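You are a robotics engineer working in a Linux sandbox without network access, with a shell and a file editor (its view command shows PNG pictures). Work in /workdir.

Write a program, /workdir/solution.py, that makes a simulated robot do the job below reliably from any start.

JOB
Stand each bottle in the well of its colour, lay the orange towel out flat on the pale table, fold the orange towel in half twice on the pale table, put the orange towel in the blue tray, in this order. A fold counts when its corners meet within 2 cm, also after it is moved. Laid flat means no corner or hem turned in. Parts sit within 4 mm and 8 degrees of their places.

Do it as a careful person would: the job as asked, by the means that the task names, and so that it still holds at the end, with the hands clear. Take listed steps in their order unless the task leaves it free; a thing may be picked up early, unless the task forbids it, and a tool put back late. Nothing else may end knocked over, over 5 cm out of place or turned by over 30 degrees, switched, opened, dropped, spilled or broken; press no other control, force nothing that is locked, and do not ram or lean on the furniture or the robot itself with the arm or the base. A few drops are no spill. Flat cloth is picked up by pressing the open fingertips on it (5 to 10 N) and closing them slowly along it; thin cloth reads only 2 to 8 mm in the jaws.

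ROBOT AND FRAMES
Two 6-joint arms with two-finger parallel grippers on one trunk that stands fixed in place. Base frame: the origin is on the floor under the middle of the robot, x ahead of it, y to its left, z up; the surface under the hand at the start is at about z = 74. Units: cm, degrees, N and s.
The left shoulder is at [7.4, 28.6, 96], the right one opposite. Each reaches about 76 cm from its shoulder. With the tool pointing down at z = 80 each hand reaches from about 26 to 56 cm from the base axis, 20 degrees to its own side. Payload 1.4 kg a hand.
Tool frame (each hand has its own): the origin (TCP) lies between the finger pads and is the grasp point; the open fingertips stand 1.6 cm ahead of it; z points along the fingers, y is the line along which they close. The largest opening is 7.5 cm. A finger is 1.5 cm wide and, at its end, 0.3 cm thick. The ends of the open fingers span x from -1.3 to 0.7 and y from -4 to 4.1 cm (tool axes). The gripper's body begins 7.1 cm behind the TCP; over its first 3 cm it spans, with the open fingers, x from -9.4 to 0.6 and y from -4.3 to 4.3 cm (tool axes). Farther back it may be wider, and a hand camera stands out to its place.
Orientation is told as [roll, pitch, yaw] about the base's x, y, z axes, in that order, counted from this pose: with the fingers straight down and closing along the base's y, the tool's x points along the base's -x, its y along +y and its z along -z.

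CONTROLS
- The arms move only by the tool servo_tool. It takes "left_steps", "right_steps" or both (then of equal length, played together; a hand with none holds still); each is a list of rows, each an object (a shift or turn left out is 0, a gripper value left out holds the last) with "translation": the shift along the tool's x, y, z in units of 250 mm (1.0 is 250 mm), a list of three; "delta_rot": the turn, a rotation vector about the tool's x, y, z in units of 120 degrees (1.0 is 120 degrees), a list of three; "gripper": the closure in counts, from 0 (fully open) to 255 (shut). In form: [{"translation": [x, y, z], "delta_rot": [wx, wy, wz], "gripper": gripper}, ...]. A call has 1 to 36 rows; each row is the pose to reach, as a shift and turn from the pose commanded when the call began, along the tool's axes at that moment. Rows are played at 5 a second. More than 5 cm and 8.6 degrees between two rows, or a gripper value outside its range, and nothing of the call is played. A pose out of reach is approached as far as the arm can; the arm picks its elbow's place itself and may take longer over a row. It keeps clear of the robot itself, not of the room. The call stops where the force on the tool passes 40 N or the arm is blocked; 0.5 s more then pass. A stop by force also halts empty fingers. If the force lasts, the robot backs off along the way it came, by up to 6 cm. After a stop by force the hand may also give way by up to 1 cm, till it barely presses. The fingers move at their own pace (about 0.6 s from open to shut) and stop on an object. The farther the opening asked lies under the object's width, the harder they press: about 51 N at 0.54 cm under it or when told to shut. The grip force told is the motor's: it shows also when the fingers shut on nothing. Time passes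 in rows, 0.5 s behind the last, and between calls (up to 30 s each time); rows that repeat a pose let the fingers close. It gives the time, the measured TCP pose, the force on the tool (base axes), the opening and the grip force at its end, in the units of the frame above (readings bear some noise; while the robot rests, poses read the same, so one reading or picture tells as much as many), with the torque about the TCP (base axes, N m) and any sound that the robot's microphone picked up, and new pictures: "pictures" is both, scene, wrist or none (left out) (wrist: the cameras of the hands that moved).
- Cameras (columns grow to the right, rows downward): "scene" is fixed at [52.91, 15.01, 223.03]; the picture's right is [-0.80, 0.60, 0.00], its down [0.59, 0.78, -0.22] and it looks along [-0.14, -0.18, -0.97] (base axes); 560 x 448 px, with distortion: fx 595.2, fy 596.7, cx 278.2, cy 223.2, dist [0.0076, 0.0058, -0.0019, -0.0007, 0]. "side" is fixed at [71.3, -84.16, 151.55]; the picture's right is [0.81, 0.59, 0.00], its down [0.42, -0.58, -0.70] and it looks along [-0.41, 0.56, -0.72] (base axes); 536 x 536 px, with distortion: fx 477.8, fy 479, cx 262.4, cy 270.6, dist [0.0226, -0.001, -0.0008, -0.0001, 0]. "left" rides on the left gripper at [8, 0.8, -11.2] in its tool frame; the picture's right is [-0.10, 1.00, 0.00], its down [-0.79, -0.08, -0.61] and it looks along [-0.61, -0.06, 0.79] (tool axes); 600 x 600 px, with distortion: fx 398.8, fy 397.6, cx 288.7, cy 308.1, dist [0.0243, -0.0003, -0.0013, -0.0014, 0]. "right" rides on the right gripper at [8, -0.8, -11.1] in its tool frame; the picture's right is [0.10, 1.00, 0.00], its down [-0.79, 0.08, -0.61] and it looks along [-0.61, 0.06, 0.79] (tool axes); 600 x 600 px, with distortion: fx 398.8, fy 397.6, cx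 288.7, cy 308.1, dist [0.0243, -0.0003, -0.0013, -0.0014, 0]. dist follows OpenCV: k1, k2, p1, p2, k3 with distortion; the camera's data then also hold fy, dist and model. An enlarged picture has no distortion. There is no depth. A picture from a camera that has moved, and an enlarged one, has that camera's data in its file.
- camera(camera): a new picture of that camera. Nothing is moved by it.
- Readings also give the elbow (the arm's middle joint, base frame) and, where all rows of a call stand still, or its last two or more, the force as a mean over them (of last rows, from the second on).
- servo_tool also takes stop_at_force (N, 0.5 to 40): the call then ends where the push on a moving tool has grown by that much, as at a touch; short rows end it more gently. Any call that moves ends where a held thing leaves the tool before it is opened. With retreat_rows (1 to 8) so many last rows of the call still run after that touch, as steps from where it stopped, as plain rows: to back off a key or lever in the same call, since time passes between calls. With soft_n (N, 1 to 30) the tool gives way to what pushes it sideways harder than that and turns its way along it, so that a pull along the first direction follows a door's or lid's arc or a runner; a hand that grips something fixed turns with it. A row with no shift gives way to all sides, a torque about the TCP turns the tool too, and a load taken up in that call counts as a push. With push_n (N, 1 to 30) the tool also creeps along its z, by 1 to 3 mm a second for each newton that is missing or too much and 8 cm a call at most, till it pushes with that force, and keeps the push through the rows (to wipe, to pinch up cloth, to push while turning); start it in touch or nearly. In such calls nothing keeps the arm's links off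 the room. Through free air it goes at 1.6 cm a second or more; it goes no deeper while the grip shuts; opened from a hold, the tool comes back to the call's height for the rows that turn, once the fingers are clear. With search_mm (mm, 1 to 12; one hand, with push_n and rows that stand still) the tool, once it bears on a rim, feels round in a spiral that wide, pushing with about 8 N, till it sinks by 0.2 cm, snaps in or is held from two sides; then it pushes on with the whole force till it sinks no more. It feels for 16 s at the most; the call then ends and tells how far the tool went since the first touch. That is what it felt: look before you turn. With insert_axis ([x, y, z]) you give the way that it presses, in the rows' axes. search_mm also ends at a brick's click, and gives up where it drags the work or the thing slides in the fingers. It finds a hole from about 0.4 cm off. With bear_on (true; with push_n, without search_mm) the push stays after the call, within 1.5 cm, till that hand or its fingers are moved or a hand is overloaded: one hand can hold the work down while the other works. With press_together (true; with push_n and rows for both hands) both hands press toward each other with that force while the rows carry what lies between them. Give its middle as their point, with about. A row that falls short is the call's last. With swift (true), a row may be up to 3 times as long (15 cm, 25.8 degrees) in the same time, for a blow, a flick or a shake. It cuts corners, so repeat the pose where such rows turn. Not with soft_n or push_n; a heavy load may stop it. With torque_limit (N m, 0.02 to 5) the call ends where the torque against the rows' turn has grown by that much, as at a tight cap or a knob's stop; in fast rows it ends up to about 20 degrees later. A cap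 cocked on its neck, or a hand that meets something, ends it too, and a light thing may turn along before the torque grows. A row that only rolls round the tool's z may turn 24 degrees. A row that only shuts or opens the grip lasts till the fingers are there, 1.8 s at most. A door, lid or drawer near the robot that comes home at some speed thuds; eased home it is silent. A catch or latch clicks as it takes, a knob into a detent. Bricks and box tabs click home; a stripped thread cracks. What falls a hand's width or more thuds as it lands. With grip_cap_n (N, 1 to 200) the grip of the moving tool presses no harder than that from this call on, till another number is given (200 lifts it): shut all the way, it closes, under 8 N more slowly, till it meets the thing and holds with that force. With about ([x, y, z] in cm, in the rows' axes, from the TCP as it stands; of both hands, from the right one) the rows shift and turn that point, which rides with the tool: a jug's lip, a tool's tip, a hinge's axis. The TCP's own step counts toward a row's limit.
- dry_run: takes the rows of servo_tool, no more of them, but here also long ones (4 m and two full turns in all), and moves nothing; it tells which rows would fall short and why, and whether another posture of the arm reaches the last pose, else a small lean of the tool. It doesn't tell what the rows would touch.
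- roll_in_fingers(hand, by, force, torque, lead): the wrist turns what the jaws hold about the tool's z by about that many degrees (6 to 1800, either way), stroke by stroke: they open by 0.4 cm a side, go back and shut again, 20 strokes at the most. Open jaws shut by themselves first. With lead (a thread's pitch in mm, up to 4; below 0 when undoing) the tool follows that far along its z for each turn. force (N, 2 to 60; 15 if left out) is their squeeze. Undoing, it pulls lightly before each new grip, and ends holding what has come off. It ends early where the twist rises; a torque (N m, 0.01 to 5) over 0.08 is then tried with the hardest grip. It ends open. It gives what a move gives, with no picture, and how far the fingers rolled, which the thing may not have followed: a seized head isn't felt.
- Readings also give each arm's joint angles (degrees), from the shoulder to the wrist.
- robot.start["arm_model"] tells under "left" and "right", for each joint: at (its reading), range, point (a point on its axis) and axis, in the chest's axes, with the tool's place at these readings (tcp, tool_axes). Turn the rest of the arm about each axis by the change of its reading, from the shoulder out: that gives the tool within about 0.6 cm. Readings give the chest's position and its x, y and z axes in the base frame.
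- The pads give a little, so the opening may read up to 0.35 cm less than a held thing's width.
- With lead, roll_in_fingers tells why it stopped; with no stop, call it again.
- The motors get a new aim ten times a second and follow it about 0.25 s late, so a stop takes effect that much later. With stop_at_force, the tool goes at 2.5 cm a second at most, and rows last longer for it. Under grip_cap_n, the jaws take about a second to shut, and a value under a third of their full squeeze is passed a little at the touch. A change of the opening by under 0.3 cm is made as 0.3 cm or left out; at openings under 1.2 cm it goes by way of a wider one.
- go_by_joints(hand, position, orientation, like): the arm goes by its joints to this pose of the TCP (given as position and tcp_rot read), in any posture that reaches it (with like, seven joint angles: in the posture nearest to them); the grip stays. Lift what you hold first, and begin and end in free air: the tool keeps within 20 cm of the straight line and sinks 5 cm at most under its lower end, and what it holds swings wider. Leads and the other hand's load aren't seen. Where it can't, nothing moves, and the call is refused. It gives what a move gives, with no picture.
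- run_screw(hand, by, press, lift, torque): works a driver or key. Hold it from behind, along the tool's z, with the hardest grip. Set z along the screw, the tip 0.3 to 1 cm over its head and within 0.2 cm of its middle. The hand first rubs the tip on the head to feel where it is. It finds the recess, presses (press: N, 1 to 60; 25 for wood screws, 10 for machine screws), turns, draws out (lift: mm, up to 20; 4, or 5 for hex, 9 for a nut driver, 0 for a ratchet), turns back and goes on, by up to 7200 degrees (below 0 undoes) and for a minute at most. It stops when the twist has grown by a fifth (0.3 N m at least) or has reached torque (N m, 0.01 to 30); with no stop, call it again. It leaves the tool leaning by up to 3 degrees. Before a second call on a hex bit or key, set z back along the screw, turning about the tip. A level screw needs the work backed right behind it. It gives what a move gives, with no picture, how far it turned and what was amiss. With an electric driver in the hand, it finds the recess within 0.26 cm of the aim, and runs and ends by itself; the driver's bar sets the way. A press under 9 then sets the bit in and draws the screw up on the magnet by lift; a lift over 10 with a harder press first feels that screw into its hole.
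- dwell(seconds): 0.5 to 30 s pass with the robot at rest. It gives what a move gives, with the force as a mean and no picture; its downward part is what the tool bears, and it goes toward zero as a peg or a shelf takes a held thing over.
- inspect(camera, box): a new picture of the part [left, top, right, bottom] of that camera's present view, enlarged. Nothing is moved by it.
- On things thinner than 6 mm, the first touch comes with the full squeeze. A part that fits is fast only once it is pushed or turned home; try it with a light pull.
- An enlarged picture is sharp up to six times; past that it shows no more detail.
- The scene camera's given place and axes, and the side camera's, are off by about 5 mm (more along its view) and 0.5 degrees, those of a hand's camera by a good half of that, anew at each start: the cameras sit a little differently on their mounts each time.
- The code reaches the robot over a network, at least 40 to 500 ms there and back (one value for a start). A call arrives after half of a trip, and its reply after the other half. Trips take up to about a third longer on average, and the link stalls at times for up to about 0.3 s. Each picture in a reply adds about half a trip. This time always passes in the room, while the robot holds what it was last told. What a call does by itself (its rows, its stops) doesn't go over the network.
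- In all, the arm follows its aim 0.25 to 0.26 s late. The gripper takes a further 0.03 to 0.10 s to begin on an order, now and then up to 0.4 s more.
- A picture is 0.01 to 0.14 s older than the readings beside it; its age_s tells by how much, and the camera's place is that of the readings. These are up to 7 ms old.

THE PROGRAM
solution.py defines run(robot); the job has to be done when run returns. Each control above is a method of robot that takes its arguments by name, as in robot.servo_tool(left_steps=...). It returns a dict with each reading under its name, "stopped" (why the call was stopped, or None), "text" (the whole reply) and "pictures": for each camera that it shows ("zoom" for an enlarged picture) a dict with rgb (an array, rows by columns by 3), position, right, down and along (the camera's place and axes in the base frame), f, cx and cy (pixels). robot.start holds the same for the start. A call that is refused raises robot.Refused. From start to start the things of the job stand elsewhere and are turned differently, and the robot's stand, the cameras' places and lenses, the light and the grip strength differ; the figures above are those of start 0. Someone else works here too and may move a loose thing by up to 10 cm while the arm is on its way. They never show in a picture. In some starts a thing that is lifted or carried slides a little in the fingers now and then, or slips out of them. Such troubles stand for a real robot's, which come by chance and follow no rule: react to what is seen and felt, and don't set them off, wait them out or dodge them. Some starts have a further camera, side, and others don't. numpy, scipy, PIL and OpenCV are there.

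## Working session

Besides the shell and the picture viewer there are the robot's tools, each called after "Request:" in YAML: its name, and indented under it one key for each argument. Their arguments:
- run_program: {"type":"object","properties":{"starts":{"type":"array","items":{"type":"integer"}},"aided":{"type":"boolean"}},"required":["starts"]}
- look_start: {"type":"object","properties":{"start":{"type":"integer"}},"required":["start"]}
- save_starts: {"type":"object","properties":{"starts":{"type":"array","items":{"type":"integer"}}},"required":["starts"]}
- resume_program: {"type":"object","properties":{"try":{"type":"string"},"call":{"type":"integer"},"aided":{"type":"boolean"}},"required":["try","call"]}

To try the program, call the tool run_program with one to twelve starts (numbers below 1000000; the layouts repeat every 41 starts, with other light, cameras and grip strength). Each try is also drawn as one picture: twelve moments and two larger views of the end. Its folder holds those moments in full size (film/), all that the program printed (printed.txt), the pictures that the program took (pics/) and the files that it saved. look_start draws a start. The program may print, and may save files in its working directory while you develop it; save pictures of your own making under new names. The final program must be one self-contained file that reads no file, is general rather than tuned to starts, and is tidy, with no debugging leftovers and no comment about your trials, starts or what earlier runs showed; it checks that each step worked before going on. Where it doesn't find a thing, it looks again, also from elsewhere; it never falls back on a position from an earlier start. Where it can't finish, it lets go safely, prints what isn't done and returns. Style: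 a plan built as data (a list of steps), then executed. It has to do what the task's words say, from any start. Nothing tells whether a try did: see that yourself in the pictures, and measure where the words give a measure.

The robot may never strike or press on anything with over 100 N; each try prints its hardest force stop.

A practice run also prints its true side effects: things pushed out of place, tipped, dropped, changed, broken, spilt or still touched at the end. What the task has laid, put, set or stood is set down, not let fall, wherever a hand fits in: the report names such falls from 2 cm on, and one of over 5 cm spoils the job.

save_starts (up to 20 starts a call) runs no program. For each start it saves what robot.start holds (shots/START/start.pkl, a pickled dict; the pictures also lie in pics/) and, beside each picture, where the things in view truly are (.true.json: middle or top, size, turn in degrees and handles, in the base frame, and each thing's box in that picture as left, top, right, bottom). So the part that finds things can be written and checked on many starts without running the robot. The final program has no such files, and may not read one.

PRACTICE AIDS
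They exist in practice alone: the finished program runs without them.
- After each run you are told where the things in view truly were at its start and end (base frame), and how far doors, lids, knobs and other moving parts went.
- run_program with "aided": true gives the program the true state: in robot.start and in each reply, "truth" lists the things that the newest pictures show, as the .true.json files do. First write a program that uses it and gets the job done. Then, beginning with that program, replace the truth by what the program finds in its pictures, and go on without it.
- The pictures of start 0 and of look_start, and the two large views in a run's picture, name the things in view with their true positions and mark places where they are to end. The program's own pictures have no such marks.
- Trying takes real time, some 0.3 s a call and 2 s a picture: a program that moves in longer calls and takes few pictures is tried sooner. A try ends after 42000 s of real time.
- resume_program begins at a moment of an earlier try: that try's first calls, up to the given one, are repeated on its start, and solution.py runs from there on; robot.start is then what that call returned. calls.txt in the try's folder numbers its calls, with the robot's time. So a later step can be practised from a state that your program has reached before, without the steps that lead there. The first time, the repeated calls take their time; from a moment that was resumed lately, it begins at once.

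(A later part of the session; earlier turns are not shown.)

View /workdir/viz/a.jpg

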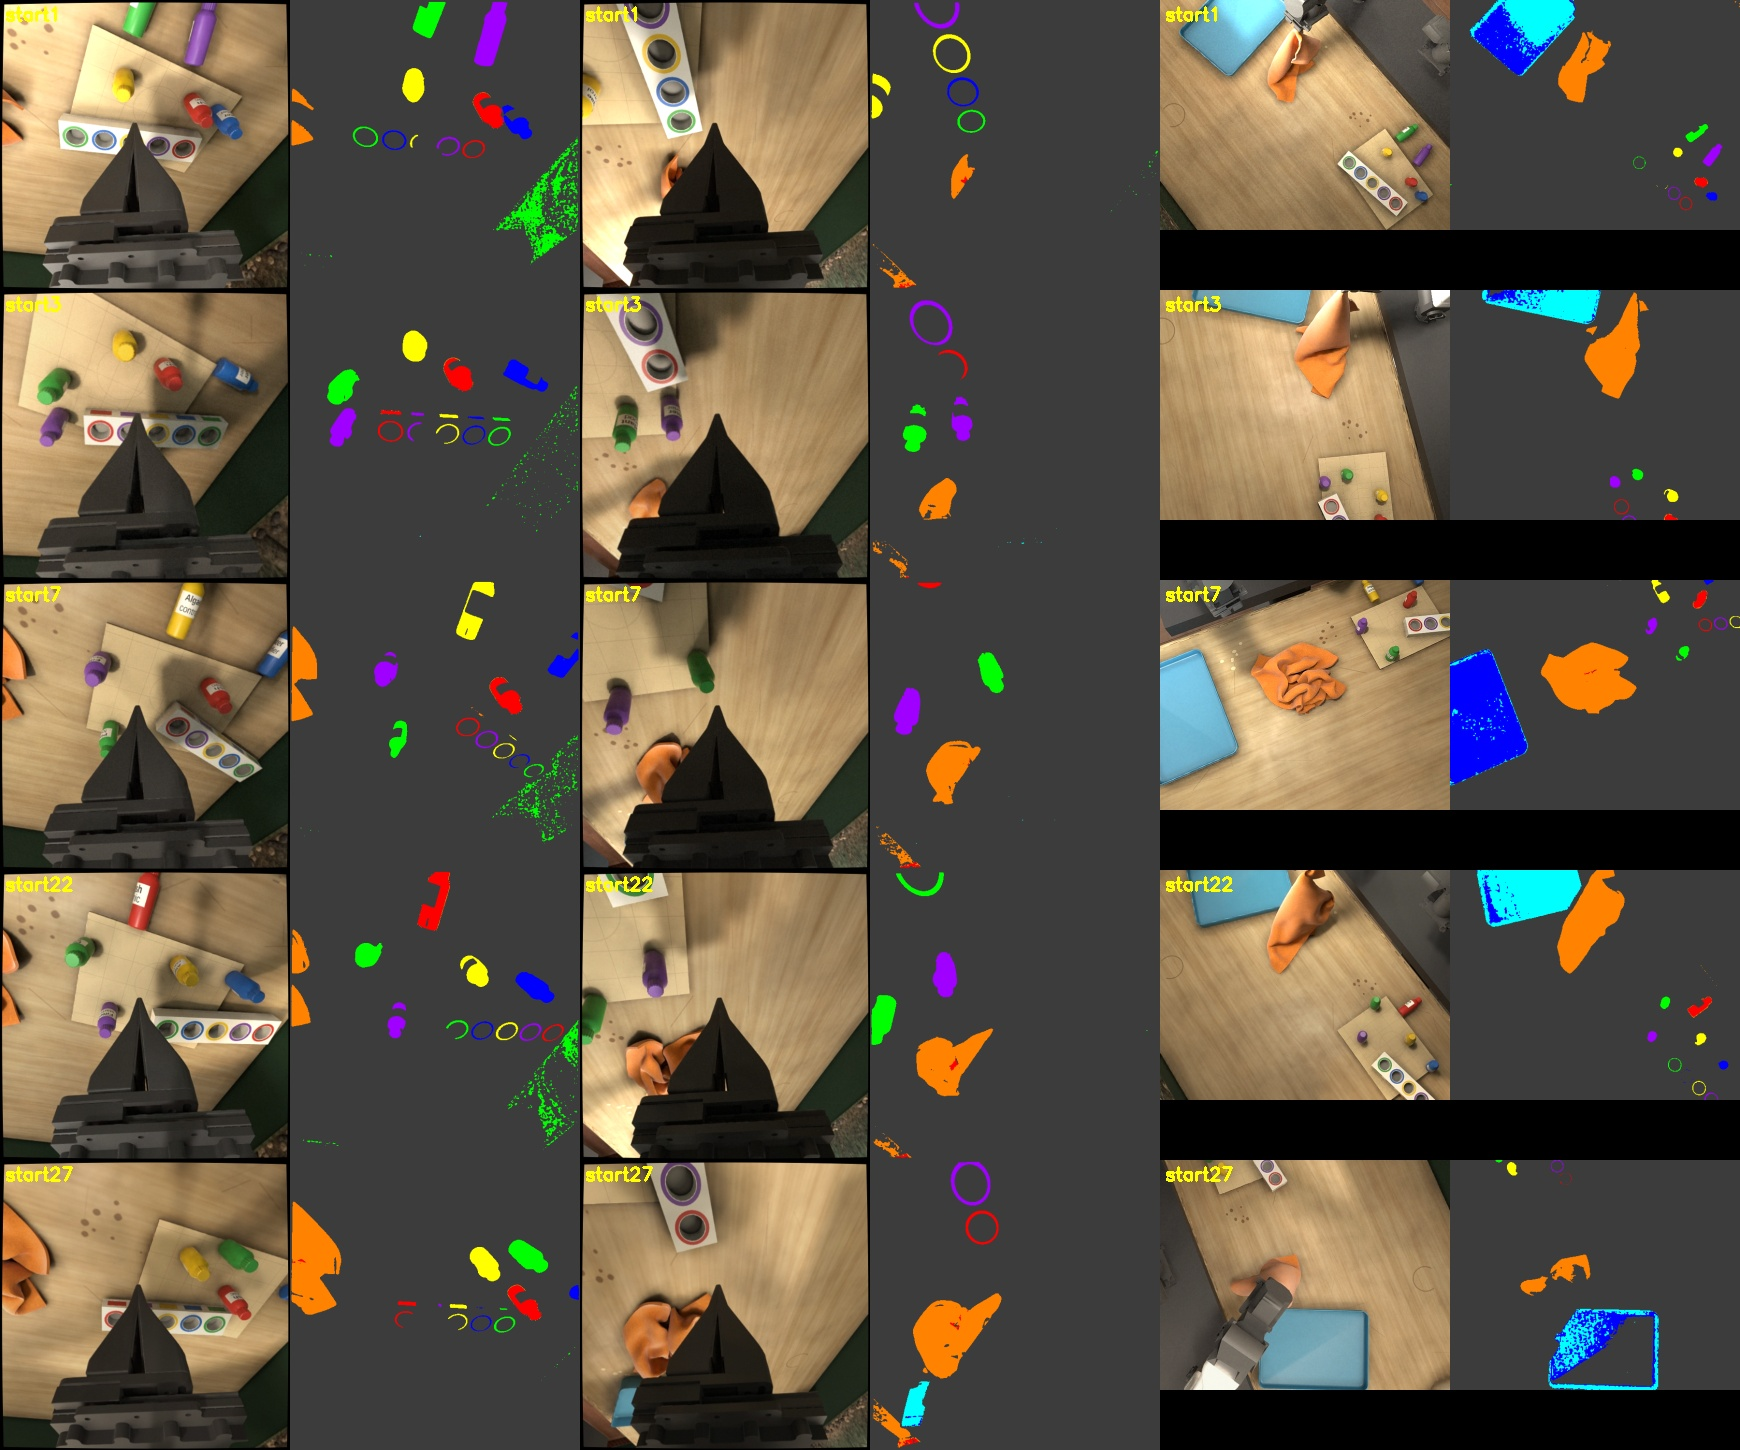

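```bash
cd /workdir && cat > src/p4_see.py <<'E'
# ---------------------------------------------------------------- seeing rigid things

COLOURS = ("red", "purple", "yellow", "blue", "green")
# Hue, its tolerance and the least saturation, on logarithmic colour ratios.
HUES = {"red": (8, 20, 0.55), "purple": (-55, 25, 0.33), "yellow": (85, 13, 0.6),
        "blue": (-140, 18, 0.4), "green": (135, 22, 0.55), "orange": (49, 19, 0.52),
        "pale blue": (-157, 14, 0.22)}
TABLE = Grid((12, -85), (88, 64), 0.25)
BENCH = Grid((13, -12), (64, 64), 0.125)
DIRECTIONS = circle(1, count=36)[:, :2].T

BOTTLE_RADIUS, BOTTLE_HEIGHT = 1.45, 8.0
BOTTLE = np.vstack([circle(BOTTLE_RADIUS, 0.08), circle(BOTTLE_RADIUS, 5.9),
                    circle(0.95, BOTTLE_HEIGHT)])
HOLDER_SIZE, BOARD_SIZE, TRAY_SIZE = np.array([[24.4, 5.6, 2.8], [26, 19, 0.9], [33, 24, 3.5]])
BOARD_Z = TABLE_Z + BOARD_SIZE[2]
WELLS = np.outer(np.arange(-2, 3), [4.8, 0, 0])
RING_RADIUS, WELL_DEPTH = 1.91, 2.5
TRAY = np.vstack([corner + circle(2.2, z) for corner in rectangle(*TRAY_SIZE[:2] - 4.4)
                  for z in (2.0, TRAY_SIZE[2])])

# The pose of the holder's top face, and the place on it of each colour's well.
Holder = namedtuple("Holder", "pose wells")


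def tint(view):
    return -np.diff(np.log(blurred(view.rgb, 0.7) * view.balance + 8), axis=-1) - [0.04, 0.08]


def coloured(view, colour):
    hue, tolerance, least = HUES[colour]
    tints = tint(view)
    return (abs(wrapped(bearing(tints) - hue)) < tolerance) & (norm(tints) > least)


def mask_from_above(view, mask, grid, z=TABLE_Z):
    return view.from_above(mask.astype(np.float32), grid, z) > 0.5


def wooden(view):
    tints = tint(view)
    return ((abs(bearing(tints) - 65) < 25) & (abs(norm(tints) - 0.33) < 0.2)
            & (view.rgb[..., 1] * view.balance[1] > 55))


def moved(pose, change):
    """A pose that is shifted along the base's axes and turned about its own."""
    return Pose(pose.p + change[:3], pose.R @ turn_by(change[3:]))


def fit_outline(view, mask, shape, guess, spread, hidden=None):
    """The misfit and the pose at which a convex shape has the outline of the mask.

    spread tells how far each of the pose's six values may be from the guess.
    """
    outline = cv2.convexHull(np.argwhere(mask)[:, ::-1])[:, 0]
    seen = outline @ DIRECTIONS
    unseen = view.rgb.max(-1) == 0 if hidden is None else hidden | (view.rgb.max(-1) == 0)
    unseen[[0, -1]] = unseen[:, [0, -1]] = True
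    cut_off = sample(morph(unseen, cv2.MORPH_DILATE, 3), outline[seen.argmax(0)]) > 0
    scale = norm(guess.p - view.pose.p) / view.K[0, 0]

    def misses(values):
        points = placed(moved(guess, values * spread), shape)
        over = (view.pixel(points) @ DIRECTIONS).max(0) - seen.max(0) - 0.3
        return np.where(cut_off, np.minimum(over, 0), over)

    values = least_squares(lambda v: np.r_[misses(v) / 1.5, v], np.zeros(6), loss="soft_l1",
                           max_nfev=25).x
    return scale * np.sqrt(np.mean(misses(values) ** 2)), moved(guess, values * spread)


def ring_masks(view, grid, z):
    """For each colour, its thin traces on a grid."""
    masks = [mask_from_above(view, coloured(view, colour), grid, z) for colour in COLOURS]
    radius = round(0.45 / grid.step)
    return [mask & ~morph(morph(mask, cv2.MORPH_ERODE, radius), cv2.MORPH_DILATE, radius + 2)
            for mask in masks]


def find_holder(view):
    top = BOARD_Z + HOLDER_SIZE[2]
    off_ring = abs(norm(Grid.around([0, 0], 2.7, BENCH.step).points(0)) - RING_RADIUS)
    kernel = (off_ring < 0.25) / np.sum(off_ring < 0.25)
    rings = np.stack([cv2.filter2D(mask.astype(np.float32), -1, kernel)
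                      for mask in ring_masks(view, BENCH, top)], -1)
    best = rings.max(-1)
    middles = BENCH.point(np.c_[np.unravel_index(np.argsort(-best, None)[:400], best.shape)], top)
    rows = middles[:, None, None] + WELLS @ turn_by(-np.arange(180)[:, None] * UP)
    scores = sample(best, BENCH.pixel(rows).reshape(len(middles), -1, 2)).reshape(-1, 5).sum(-1)
    if scores.max() < 1.0:
        raise Trouble("the bottle holder is not in sight")
    row = rows.reshape(-1, 5, 3)[scores.argmax()]
    order = linear_sum_assignment(-sample(rings, BENCH.pixel(row)))[1]
    wells = {COLOURS[k]: well for k, well in zip(order, WELLS)}
    return fit_holder(view, Holder(frame(row[2], bearing(row[4] - row[0])), wells))


def fit_holder(view, holder):
    """The holder where this view shows its rings, which must be near where they are expected."""
    grid = Grid.around(holder.pose.p, 13.5, 0.06)
    spread = np.array([0.7, 0.7, 0.25, 1.0, 2.0, 2.0])
    traces = [grid.point(np.argwhere(mask)[::3], holder.pose.p[2])
              for mask in ring_masks(view, grid, holder.pose.p[2])]
    wells = np.repeat([holder.wells[colour] for colour in COLOURS], list(map(len, traces)), axis=0)
    rays = np.vstack(traces) - view.pose.p

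    def off_ring(values):
        pose = moved(holder.pose, values * spread)
        eye, slopes = local(pose, view.pose.p), rays @ pose.R
        return norm(eye - slopes * eye[2] / slopes[:, 2:] - wells) - RING_RADIUS

    values = np.zeros(6)
    for band in (1.2, 0.6, 0.35):
        near = abs(off_ring(values)) < band
        if near.sum() < 250:
            raise Trouble("the bottle holder is not where it was")
        weights = near * 40 / norm(rays)
        values = least_squares(lambda v: np.r_[weights * off_ring(v), v], values).x
    if near.sum() < 0.75 * np.sum(abs(off_ring(values)) < 0.8):
        raise Trouble("the bottle holder is not where it was")
    dbg("holder fit", near.sum(), np.sum(abs(off_ring(values)) < 0.8), off_ring(values)[near].std(), values * spread)  #dbg
    return holder._replace(pose=moved(holder.pose, values * spread))


def bottle_mask(view, colour, holder, region):
    """What a view shows of a bottle within the hull of some points, without its well's ring."""
    mask = coloured(view, colour) & hull_mask(view.rgb.shape, view.pixel(region))
    well = holder.wells[colour]
    scale = view.K[0, 0] / norm(placed(holder.pose, well) - view.pose.p)
    marks = np.vstack([well + circle(2.7), well + rectangle(4, 5.6) - 2.5 * UP])
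    mask &= (~hull_mask(mask.shape, view.pixel(placed(holder.pose, marks)))
             | morph(mask, cv2.MORPH_OPEN, int(np.ceil(0.33 * scale))))
    scale = view.K[0, 0] / norm(np.mean(region, axis=0) - view.pose.p)
    parts = patches(mask, 0.25 * scale ** 2)
    if not parts or parts[0].sum() < 2 * scale ** 2:
        raise Trouble(f"the {colour} bottle is not in sight")
    apart = cv2.distanceTransform((~parts[0]).astype(np.uint8), cv2.DIST_L2, 3) / scale
    return np.any([part for part in parts if apart[part].min() < 2.9], axis=0)


def lying_pose(middle, facing):
    return Pose(at_height(middle, TABLE_Z + BOTTLE_RADIUS) - BOTTLE_HEIGHT / 2 * heading(facing),
                turn("z", facing) @ turn("y", 90))


def stands(bottle):
    return bottle.R[2, 2] > 0.7


def refit_bottle(view, mask, guess, hidden=None):
    """Fit a resting bottle, which can only be shifted and turned on what bears it."""
    spread = np.array([3, 3, 0, 0 if stands(guess) else 30, 0, 0])
    return fit_outline(view, mask, BOTTLE, guess, spread, hidden)


def find_bottle(view, room, colour):
    """The pose of a bottle: its origin is the middle of its bottom, and z points to its cap."""
    region = np.minimum(BENCH.corners(TABLE_Z + 2), [99, room.wall_y - 0.8, 99])
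    mask = bottle_mask(view, colour, room.holder, region)
    middle = np.argwhere(mask).mean(0)[::-1]
    foot = view.point(middle, BOARD_Z + 3.8)
    trace = view.point(np.argwhere(mask)[:, ::-1], TABLE_Z + BOTTLE_RADIUS)
    along = bearing(np.linalg.eigh(np.cov(trace.T))[1][:, 2])
    guesses = [Pose(at_height(foot, room.ground(foot)), np.eye(3))] + [
        shifted(lying_pose(trace.mean(0), facing), (room.ground(trace.mean(0)) - TABLE_Z) * UP)
        for facing in (along, along + 180)]
    others = np.any([coloured(view, other) for other in COLOURS if other != colour], axis=0)
    fits = [refit_bottle(view, mask, guess, others) for guess in guesses]
    misfit, pose = min(fits, key=lambda fit: fit[0])
    dbg("bottle", colour, [round(fit[0], 2) for fit in fits], pose.p, pose.R[:, 2])  #dbg
    if misfit > 0.4:
        raise Trouble(f"the {colour} bottle cannot be made out")
    return pose


def find_board(view, holder):
    """The pose of the board under the holder, from its four faint edges."""
    grid = Grid.around(holder.pose.p, 38, 0.2)
    bare = morph(mask_from_above(view, wooden(view), grid, BOARD_Z), cv2.MORPH_ERODE, 3)
    shades = np.dstack([np.log(view.rgb.mean(2) + 8), 3 * tint(view)]).astype(np.float32)
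    shades = blurred(view.from_above(shades, grid, BOARD_Z), 1.0)
    slopes = [bare[..., None] * np.clip(np.gradient(shades, axis=k), -0.03, 0.03) for k in (0, 1)]
    cells = np.round(BOARD_SIZE[:2] / grid.step).astype(int)
    offsets = grid.points(0) - at_height(holder.pose.p, 0)
    candidates = []
    for yaw in np.arange(0, 180, 2):
        R = turn("z", yaw)
        pixels = grid.pixel(holder.pose.p + offsets @ R.T)
        score = -9.0 * (norm(offsets) > 20)
        for k, window in enumerate([(cells[1], 1), (1, cells[0])]):
            across = sample(R[0, k] * slopes[0] + R[1, k] * slopes[1], pixels)
            edge = np.sqrt(norm(cv2.blur(across, window)))
            score += np.roll(edge, cells[k] // 2, k) + np.roll(edge, -cells[k] // 2, k)
        middle = holder.pose.p + R @ offsets.reshape(-1, 3)[score.argmax()]
        candidates.append((score.max(), Pose(at_height(middle, TABLE_Z), R)))
    return max(candidates, key=lambda candidate: candidate[0])[1]


def find_wall(view):
    """The y at which the table ends on the left, where a wall stands."""
    y = BENCH.points()[0, :, 1]
    share = mask_from_above(view, wooden(view), BENCH).mean(0)
    return np.min(y[(share < 0.08) & (y > 25)], initial=y[-1]) + 0.7


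def find_tray(view, hidden):
    region = hull_mask(view.rgb.shape, view.pixel(TABLE.corners()))
    scale = view.K[0, 0] / (view.pose.p[2] - TABLE_Z)
    parts = patches(morph(coloured(view, "pale blue") & region, cv2.MORPH_OPEN, 2), 150 * scale ** 2)
    if not parts:
        raise Trouble("the blue tray is not in sight")
    trace = view.point(np.argwhere(parts[0])[:, ::-1], TABLE_Z + TRAY_SIZE[2])
    middle, _, yaw = cv2.minAreaRect(trace[:, :2].astype(np.float32))
    misfit, pose = min((fit_outline(view, parts[0], TRAY, frame(at_height(middle, TABLE_Z), facing),
                                    np.array([20, 20, 0, 0, 0, 60]), hidden | coloured(view, "orange"))
                        for facing in (yaw, yaw + 90)), key=lambda fit: fit[0])
    dbg("tray", misfit, pose.p, bearing(pose.R[:, 0]))  #dbg
    if misfit > 0.8:
        raise Trouble("the blue tray cannot be made out")
    return pose


def slab(pose, size, rounding=0.0):
    return Box(shifted(pose, size[2] / 2 * UP), size / 2 - rounding, rounding)


class Room:
    """Where the rigid things were last seen."""

    def __init__(self):
        self.wall_y = self.board = self.tray = self.holder = None
        self.bottles = {}

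    def ground(self, point):
        on_board = np.all(abs(local(self.board, point))[..., :2] < BOARD_SIZE[:2] / 2, -1)
        return np.where(on_board, BOARD_Z, TABLE_Z)

    def well(self, colour):
        return placed(self.holder.pose, self.holder.wells[colour])

    def seated(self, colour):
        bottle = self.bottles.get(colour)
        return bool(bottle and stands(bottle) and norm((bottle.p - self.well(colour))[:2]) < 1.0)

    def obstacles(self, but=()):
        boxes = {colour: Box(Pose(placed(bottle, 4 * UP), bottle.R), 2.8 * UP, BOTTLE_RADIUS)
                 for colour, bottle in self.bottles.items()}
        if self.wall_y:
            boxes["wall"] = slab(frame([40, self.wall_y + 5, 0], 0), np.array([200, 10, 200]))
        if self.holder:
            boxes["holder"] = slab(shifted(self.holder.pose, -HOLDER_SIZE[2] * UP), HOLDER_SIZE)
        if self.board:
            boxes["board"] = slab(self.board, BOARD_SIZE)
        if self.tray:
            boxes["tray"] = slab(self.tray, TRAY_SIZE, 0.5)
        return [box for name, box in boxes.items() if name not in but]


E
python3 - <<'E'
import re
s=open('/workdir/src/p1_base.py').read()
s=s.replace('''def shifted(pose, by):''','''def frame(origin, facing):
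    return Pose(np.asarray(origin, float), turn("z", facing))


def shifted(pose, by):''')
s=s.replace('''    def pixel(self, points):
        return ((np.asarray(points)[..., :2]''','''    def corners(self, z=TABLE_Z):
        return self.point(np.array([[0, 0], [0, 1], [1, 1], [1, 0]]) * self.shape, z)

    def pixel(self, points):
        return ((np.asarray(points)[..., :2]''')
open('/workdir/src/p1_base.py','w').write(s)
s=open('/workdir/src/p6_cloth.py').read()
s=s.replace('''def frame(origin, facing):
    return Pose(np.asarray(origin, float), turn("z", facing))


''','')
open('/workdir/src/p6_cloth.py','w').write(s)
E
cat > dev/s1.py <<'E'
import sys,time; sys.path.insert(0,'/workdir/dev')
from v import *
from sol import *
import sol
def draw(v,room):
    g=Grid((10,-80),(70,66),.17);im=np.ascontiguousarray(np.clip(v.from_above(v.rgb,g,74.9)*v.balance,0,255).astype(np.uint8))
    def poly(P,c,hull=True):
        p=g.pixel(v.point(v.pixel(P),74.9)).astype(np.int32);cv2.polylines(im,[cv2.convexHull(p)],True,c,1)
    if room.board: poly(placed(room.board,rectangle(26,19)+.9*UP),(255,0,255))
    if room.tray: poly(placed(room.tray,TRAY),(255,0,0))
    if room.wall_y: poly(np.array([[10,room.wall_y,74],[70,room.wall_y,74]]),(255,0,0))
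    if room.holder: poly(placed(room.holder.pose,rectangle(24.4,5.6)),(0,0,0))
    for b in room.bottles.values(): poly(placed(b,BOTTLE),(0,0,0))
    return im
def test(v,w,T,name):
    room=Room();t0=time.time();out=[name]
    def e(p,n): return (p-T[n]['centre'])[:2]
    try:
        room.wall_y=find_wall(w);room.holder=find_holder(v);off=e(room.holder.pose.p,'white bottle holder');out+=['wall %.1f'%(room.wall_y-off[1]),'off',off]
        room.board=find_board(v,room.holder);out+=['board %.1f %.0f'%(norm(e(room.board.p,'small project board')-off),(bearing(room.board.R[:,0])-T['small project board']['yaw']+90)%180-90)]
    except Trouble as x: out.append(x)
    for c in COLOURS if room.board else ():
        try: b=room.bottles[c]=find_bottle(v,room,c);t=T[c+' treatment bottle'];out.append('%s %.2f%s'%(c[0],norm(e(placed(b,4*UP),c+' treatment bottle')-off),'' if stands(b)==(t['centre'][2]>77) else 'WRONG'))
        except Trouble as x: out.append(x)
    try: room.tray=find_tray(w,norm(tint(w))<.15);out+=['tray %.1f'%norm(e(room.tray.p,'blue tray'))]
    except Trouble as x: out.append(x)
    print(*out,'%.1fs'%(time.time()-t0));return draw(w,room)
if __name__=='__main__':
    ims=[]
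    if sys.argv[1]=='z':
        sol.VERBOSE=True
        for r in ['006_start1','006_start3','006_start7','006_start22','006_start27']:
            V={v.n:v for v in views(r)};ims.append(test(V[24],V[23],V[24].truth,r))
    else:
        for s in range(30):
            v=View.of(load(s)['pictures']['scene']);v.balance=WOOD/wood_grain(v)[2];from common import truth as tr;ims.append(test(v,v,tr(s),s))
    montage(ims,2 if len(ims)<8 else 4,'/workdir/viz/a.jpg',list(range(len(ims))),860 if len(ims)<8 else 480)
E
python3 dev/build.py && python3 dev/s1.py z
```

```text
1230 lines
holder fit 1463 1463 0.0877161953379192 [-0.03 -0.03 -0.   -0.    0.07 -0.34]
bottle red [np.float64(0.11), np.float64(1.82), np.float64(1.88)] [33.31 26.16 74.9 ] [0. 0. 1.]
bottle purple [np.float64(1.73), np.float64(0.14), np.float64(0.28)] [28.03 23.46 75.45] [-0.98 -0.19  0.  ]
bottle yellow [np.float64(0.3), np.float64(2.27), np.float64(2.09)] [32.81 14.42 74.9 ] [0. 0. 1.]
bottle blue [np.float64(0.37), np.float64(2.07), np.float64(2.09)] [33.7  31.47 74.9 ] [0. 0. 1.]
bottle green [np.float64(1.57), np.float64(0.14), np.float64(0.27)] [27.17 13.66 75.45] [-0.99  0.1   0.  ]
tray 1.5356824274174503e-05 [ 41.97 -51.95  74.  ] 8.850787073405199
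006_start1 wall 49.9 off [ 0.65 -0.33] board 0.1 -1 r 0.04 p 0.06 y 0.34 b 0.11 g 0.11 tray 0.2 3.7s
holder fit 1722 1722 0.09483464088451221 [-0.01  0.    0.    0.   -0.13 -0.16]
bottle red [np.float64(0.16), np.float64(1.78), np.float64(1.97)] [30.02 22.51 74.9 ] [0. 0. 1.]
bottle purple [np.float64(0.14), np.float64(2.21), np.float64(2.01)] [42.87  9.25 74.9 ] [0. 0. 1.]
bottle yellow [np.float64(0.09), np.float64(1.77), np.float64(1.93)] [28.64 15.8  74.9 ] [0. 0. 1.]
bottle blue [np.float64(1.5), np.float64(0.37), np.float64(0.26)] [26.9  30.73 75.45] [0.12 0.99 0.  ]
bottle green [np.float64(0.22), np.float64(2.24), np.float64(2.06)] [36.47  8.46 74.9 ] [0. 0. 1.]
tray 6.098974430371183e-06 [ 50.04 -52.41  74.  ] 156.8914233726973
006_start3 wall 45.4 off [-0.49  1.5 ] board 0.5 2 r 0.39 p 0.66 y 0.56 b 0.60 g 0.61 tray 3.1 4.2s
holder fit 2052 2052 0.1152977582673114 [-0.1   0.   -0.01  0.    0.71  0.41]
bottle red [np.float64(0.2), np.float64(0.99), np.float64(0.96)] [33.21 27.5  74.9 ] [0. 0. 1.]
bottle purple [np.float64(0.15), np.float64(1.27), np.float64(1.24)] [35.36  9.82 74.9 ] [0. 0. 1.]
bottle yellow [np.float64(1.34), np.float64(0.07), np.float64(0.22)] [28.24 18.78 75.45] [-1.   -0.03  0.  ]
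bottle blue [np.float64(1.37), np.float64(0.27), np.float64(0.37)] [28.26 34.61 75.45] [-1.    0.02  0.  ]
bottle green [np.float64(0.19), np.float64(1.45), np.float64(1.41)] [46.84 14.47 74.9 ] [0. 0. 1.]
tray 0.043884818737050836 [ 39.11 -48.84  74.  ] 0.8655639727022573
006_start7 wall 50.2 off [ 1.2  -0.72] board 0.6 -3 r 0.22 p 0.28 y 0.31 b 0.33 g 0.21 tray 0.8 4.1s
holder fit 1642 1642 0.09948801374052904 [-0.12 -0.01 -0.01 -0.    0.11 -0.06]
bottle red [np.float64(1.44), np.float64(0.12), np.float64(0.28)] [26.62 14.37 75.45] [-1.    0.01  0.  ]
bottle purple [np.float64(0.23), np.float64(2.22), np.float64(2.17)] [40.96 13.45 74.9 ] [0. 0. 1.]
bottle yellow [np.float64(0.11), np.float64(1.99), np.float64(1.86)] [29.76 22.53 74.9 ] [0. 0. 1.]
bottle blue [np.float64(0.5), np.float64(2.44), np.float64(2.22)] [29.13 32.52 74.9 ] [0. 0. 1.]
bottle green [np.float64(0.21), np.float64(1.95), np.float64(1.88)] [31.45  7.56 74.9 ] [0. 0. 1.]
tray 0.025705588737957676 [ 43.04 -52.24  74.  ] 159.11649187545717
006_start22 wall 50.0 off [-0.82 -0.31] board 0.2 0 r 0.17 p 0.33 y 0.14 the blue bottle cannot be made out g 0.36 tray 1.7 3.7s
holder fit 1611 1611 0.08941843961558583 [-0.07 -0.1  -0.    0.   -0.01 -0.02]
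bottle red [np.float64(0.13), np.float64(1.46), np.float64(1.46)] [36.32 35.78 74.9 ] [0. 0. 1.]
bottle purple [np.float64(1.69), np.float64(0.12), np.float64(0.29)] [27.49 45.89 75.45] [-0.99  0.12  0.  ]
bottle yellow [np.float64(0.1), np.float64(1.59), np.float64(1.65)] [31.82 25.89 74.9 ] [0. 0. 1.]
bottle blue [np.float64(0.84), np.float64(0.19), np.float64(0.11)] [33.06 47.31 75.45] [0.03 1.   0.  ]
bottle green [np.float64(0.17), np.float64(1.58), np.float64(1.6)] [28.95 31.55 74.9 ] [0. 0. 1.]
tray 0.0 [ 37.71 -35.66  74.  ] 157.00466918945312
006_start27 wall 59.9 off [-0.09  0.52] board 0.2 0 r 0.17 p 0.31 y 0.14 b 0.23 g 0.18 tray 1.0 4.0s
```

View /workdir/viz/a.jpg

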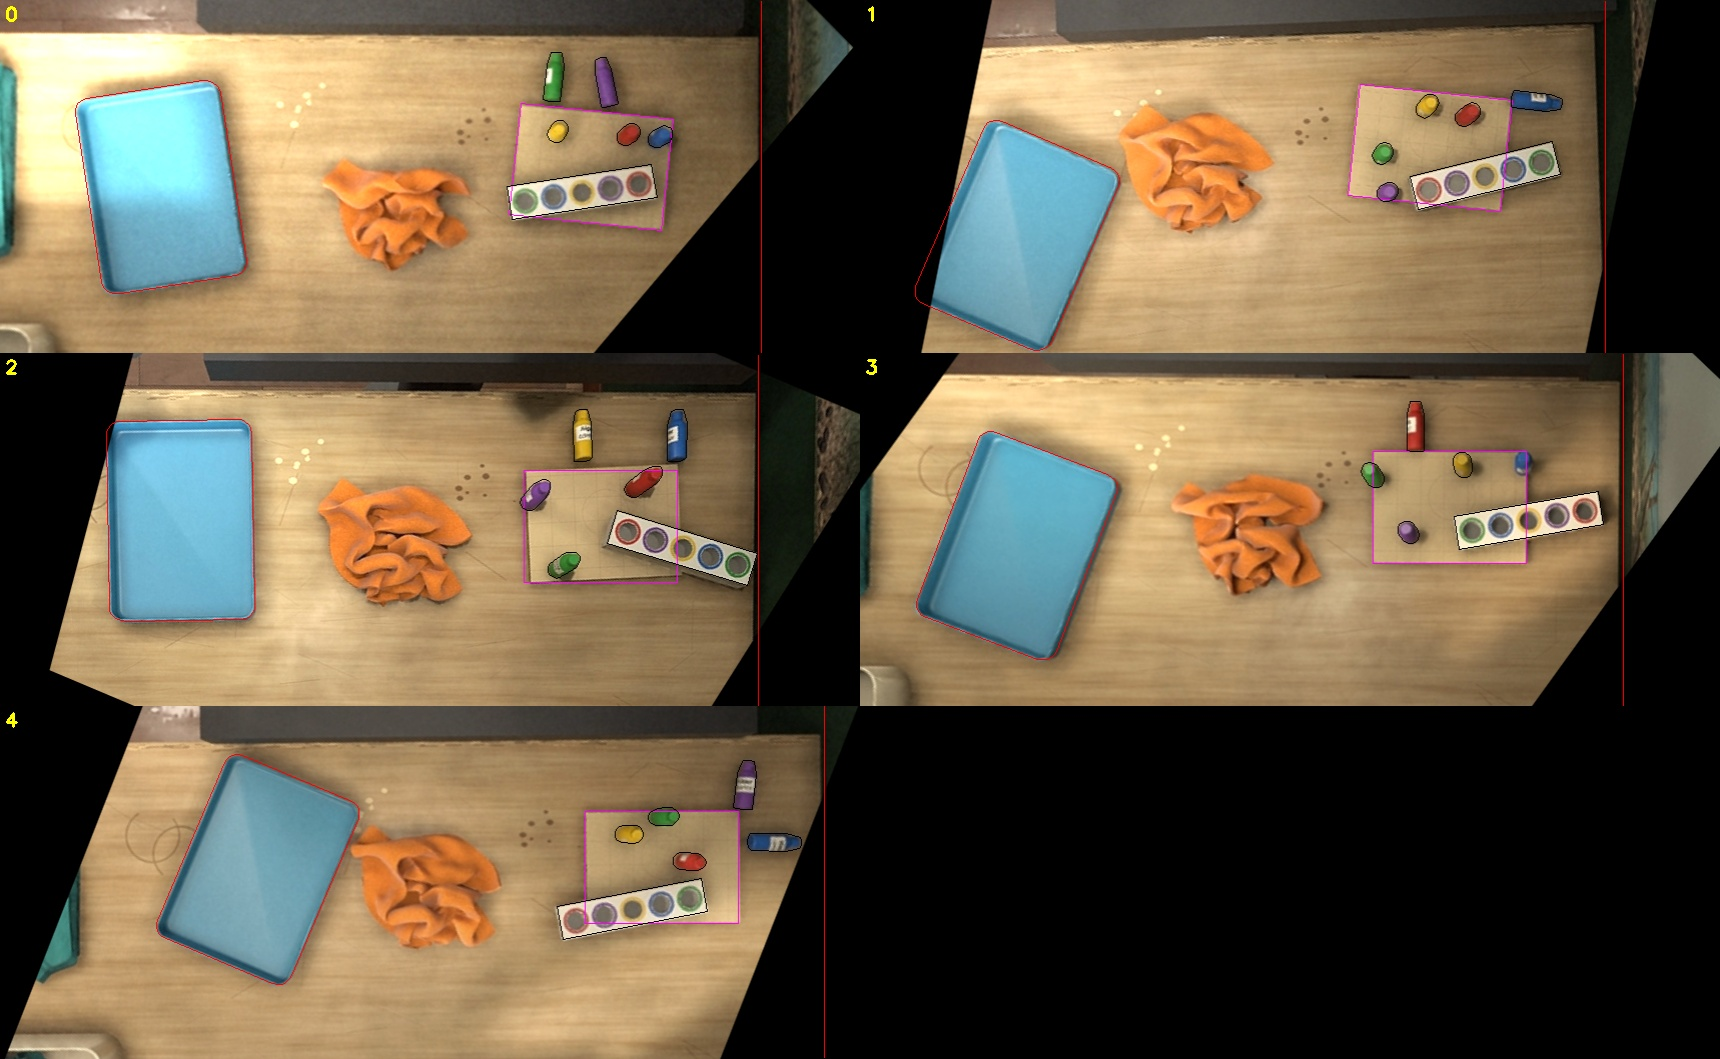

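```bash
cd /workdir && sed -i 's/if misfit > 0.4:/if misfit > 0.65:/' src/p4_see.py && python3 dev/build.py && sed -i "s/out+=\['tray %.1f'%norm(e(room.tray.p,'blue tray'))\]/out+=['tray',e(room.tray.p,'blue tray')]/" dev/s1.py && python3 dev/s1.py s; grep calibration runs/006_start3/log.txt
```

```text
1230 lines
0 the bottle holder is not in sight tray [-0.38 -2.56] 0.5s
[9 8s] calibration [1, 1] [1.52 0.37 0.89 0.  ] cost 17.62
[12 10s] calibration [2, 2] [ 1.7   0.53  1.43 -0.12] cost 24.71
[15 15s] calibration [3, 3] [1.81 0.86 1.67 0.03] cost 39.27
[18 19s] calibration [4, 4] [1.78 0.94 2.15 0.05] cost 54.66
[21 22s] calibration [5, 5] [1.78 1.02 2.17 0.08] cost 59.29Traceback (most recent call last):
  File "/workdir/dev/s1.py", line 36, in <module>
    v=View.of(load(s)['pictures']['scene']);v.balance=WOOD/wood_grain(v)[2];from common import truth as tr;ims.append(test(v,v,tr(s),s))
                                                                                                                      ~~~~^^^^^^^^^^^^^
  File "/workdir/dev/s1.py", line 25, in test
    try: room.tray=find_tray(w,norm(tint(w))<.15);out+=['tray',e(room.tray.p,'blue tray')]
                                                               ~^^^^^^^^^^^^^^^^^^^^^^^^^
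  File "/workdir/dev/s1.py", line 17, in e
    def e(p,n): return (p-T[n]['centre'])[:2]
                          ~^^^
KeyError: 'blue tray'
```

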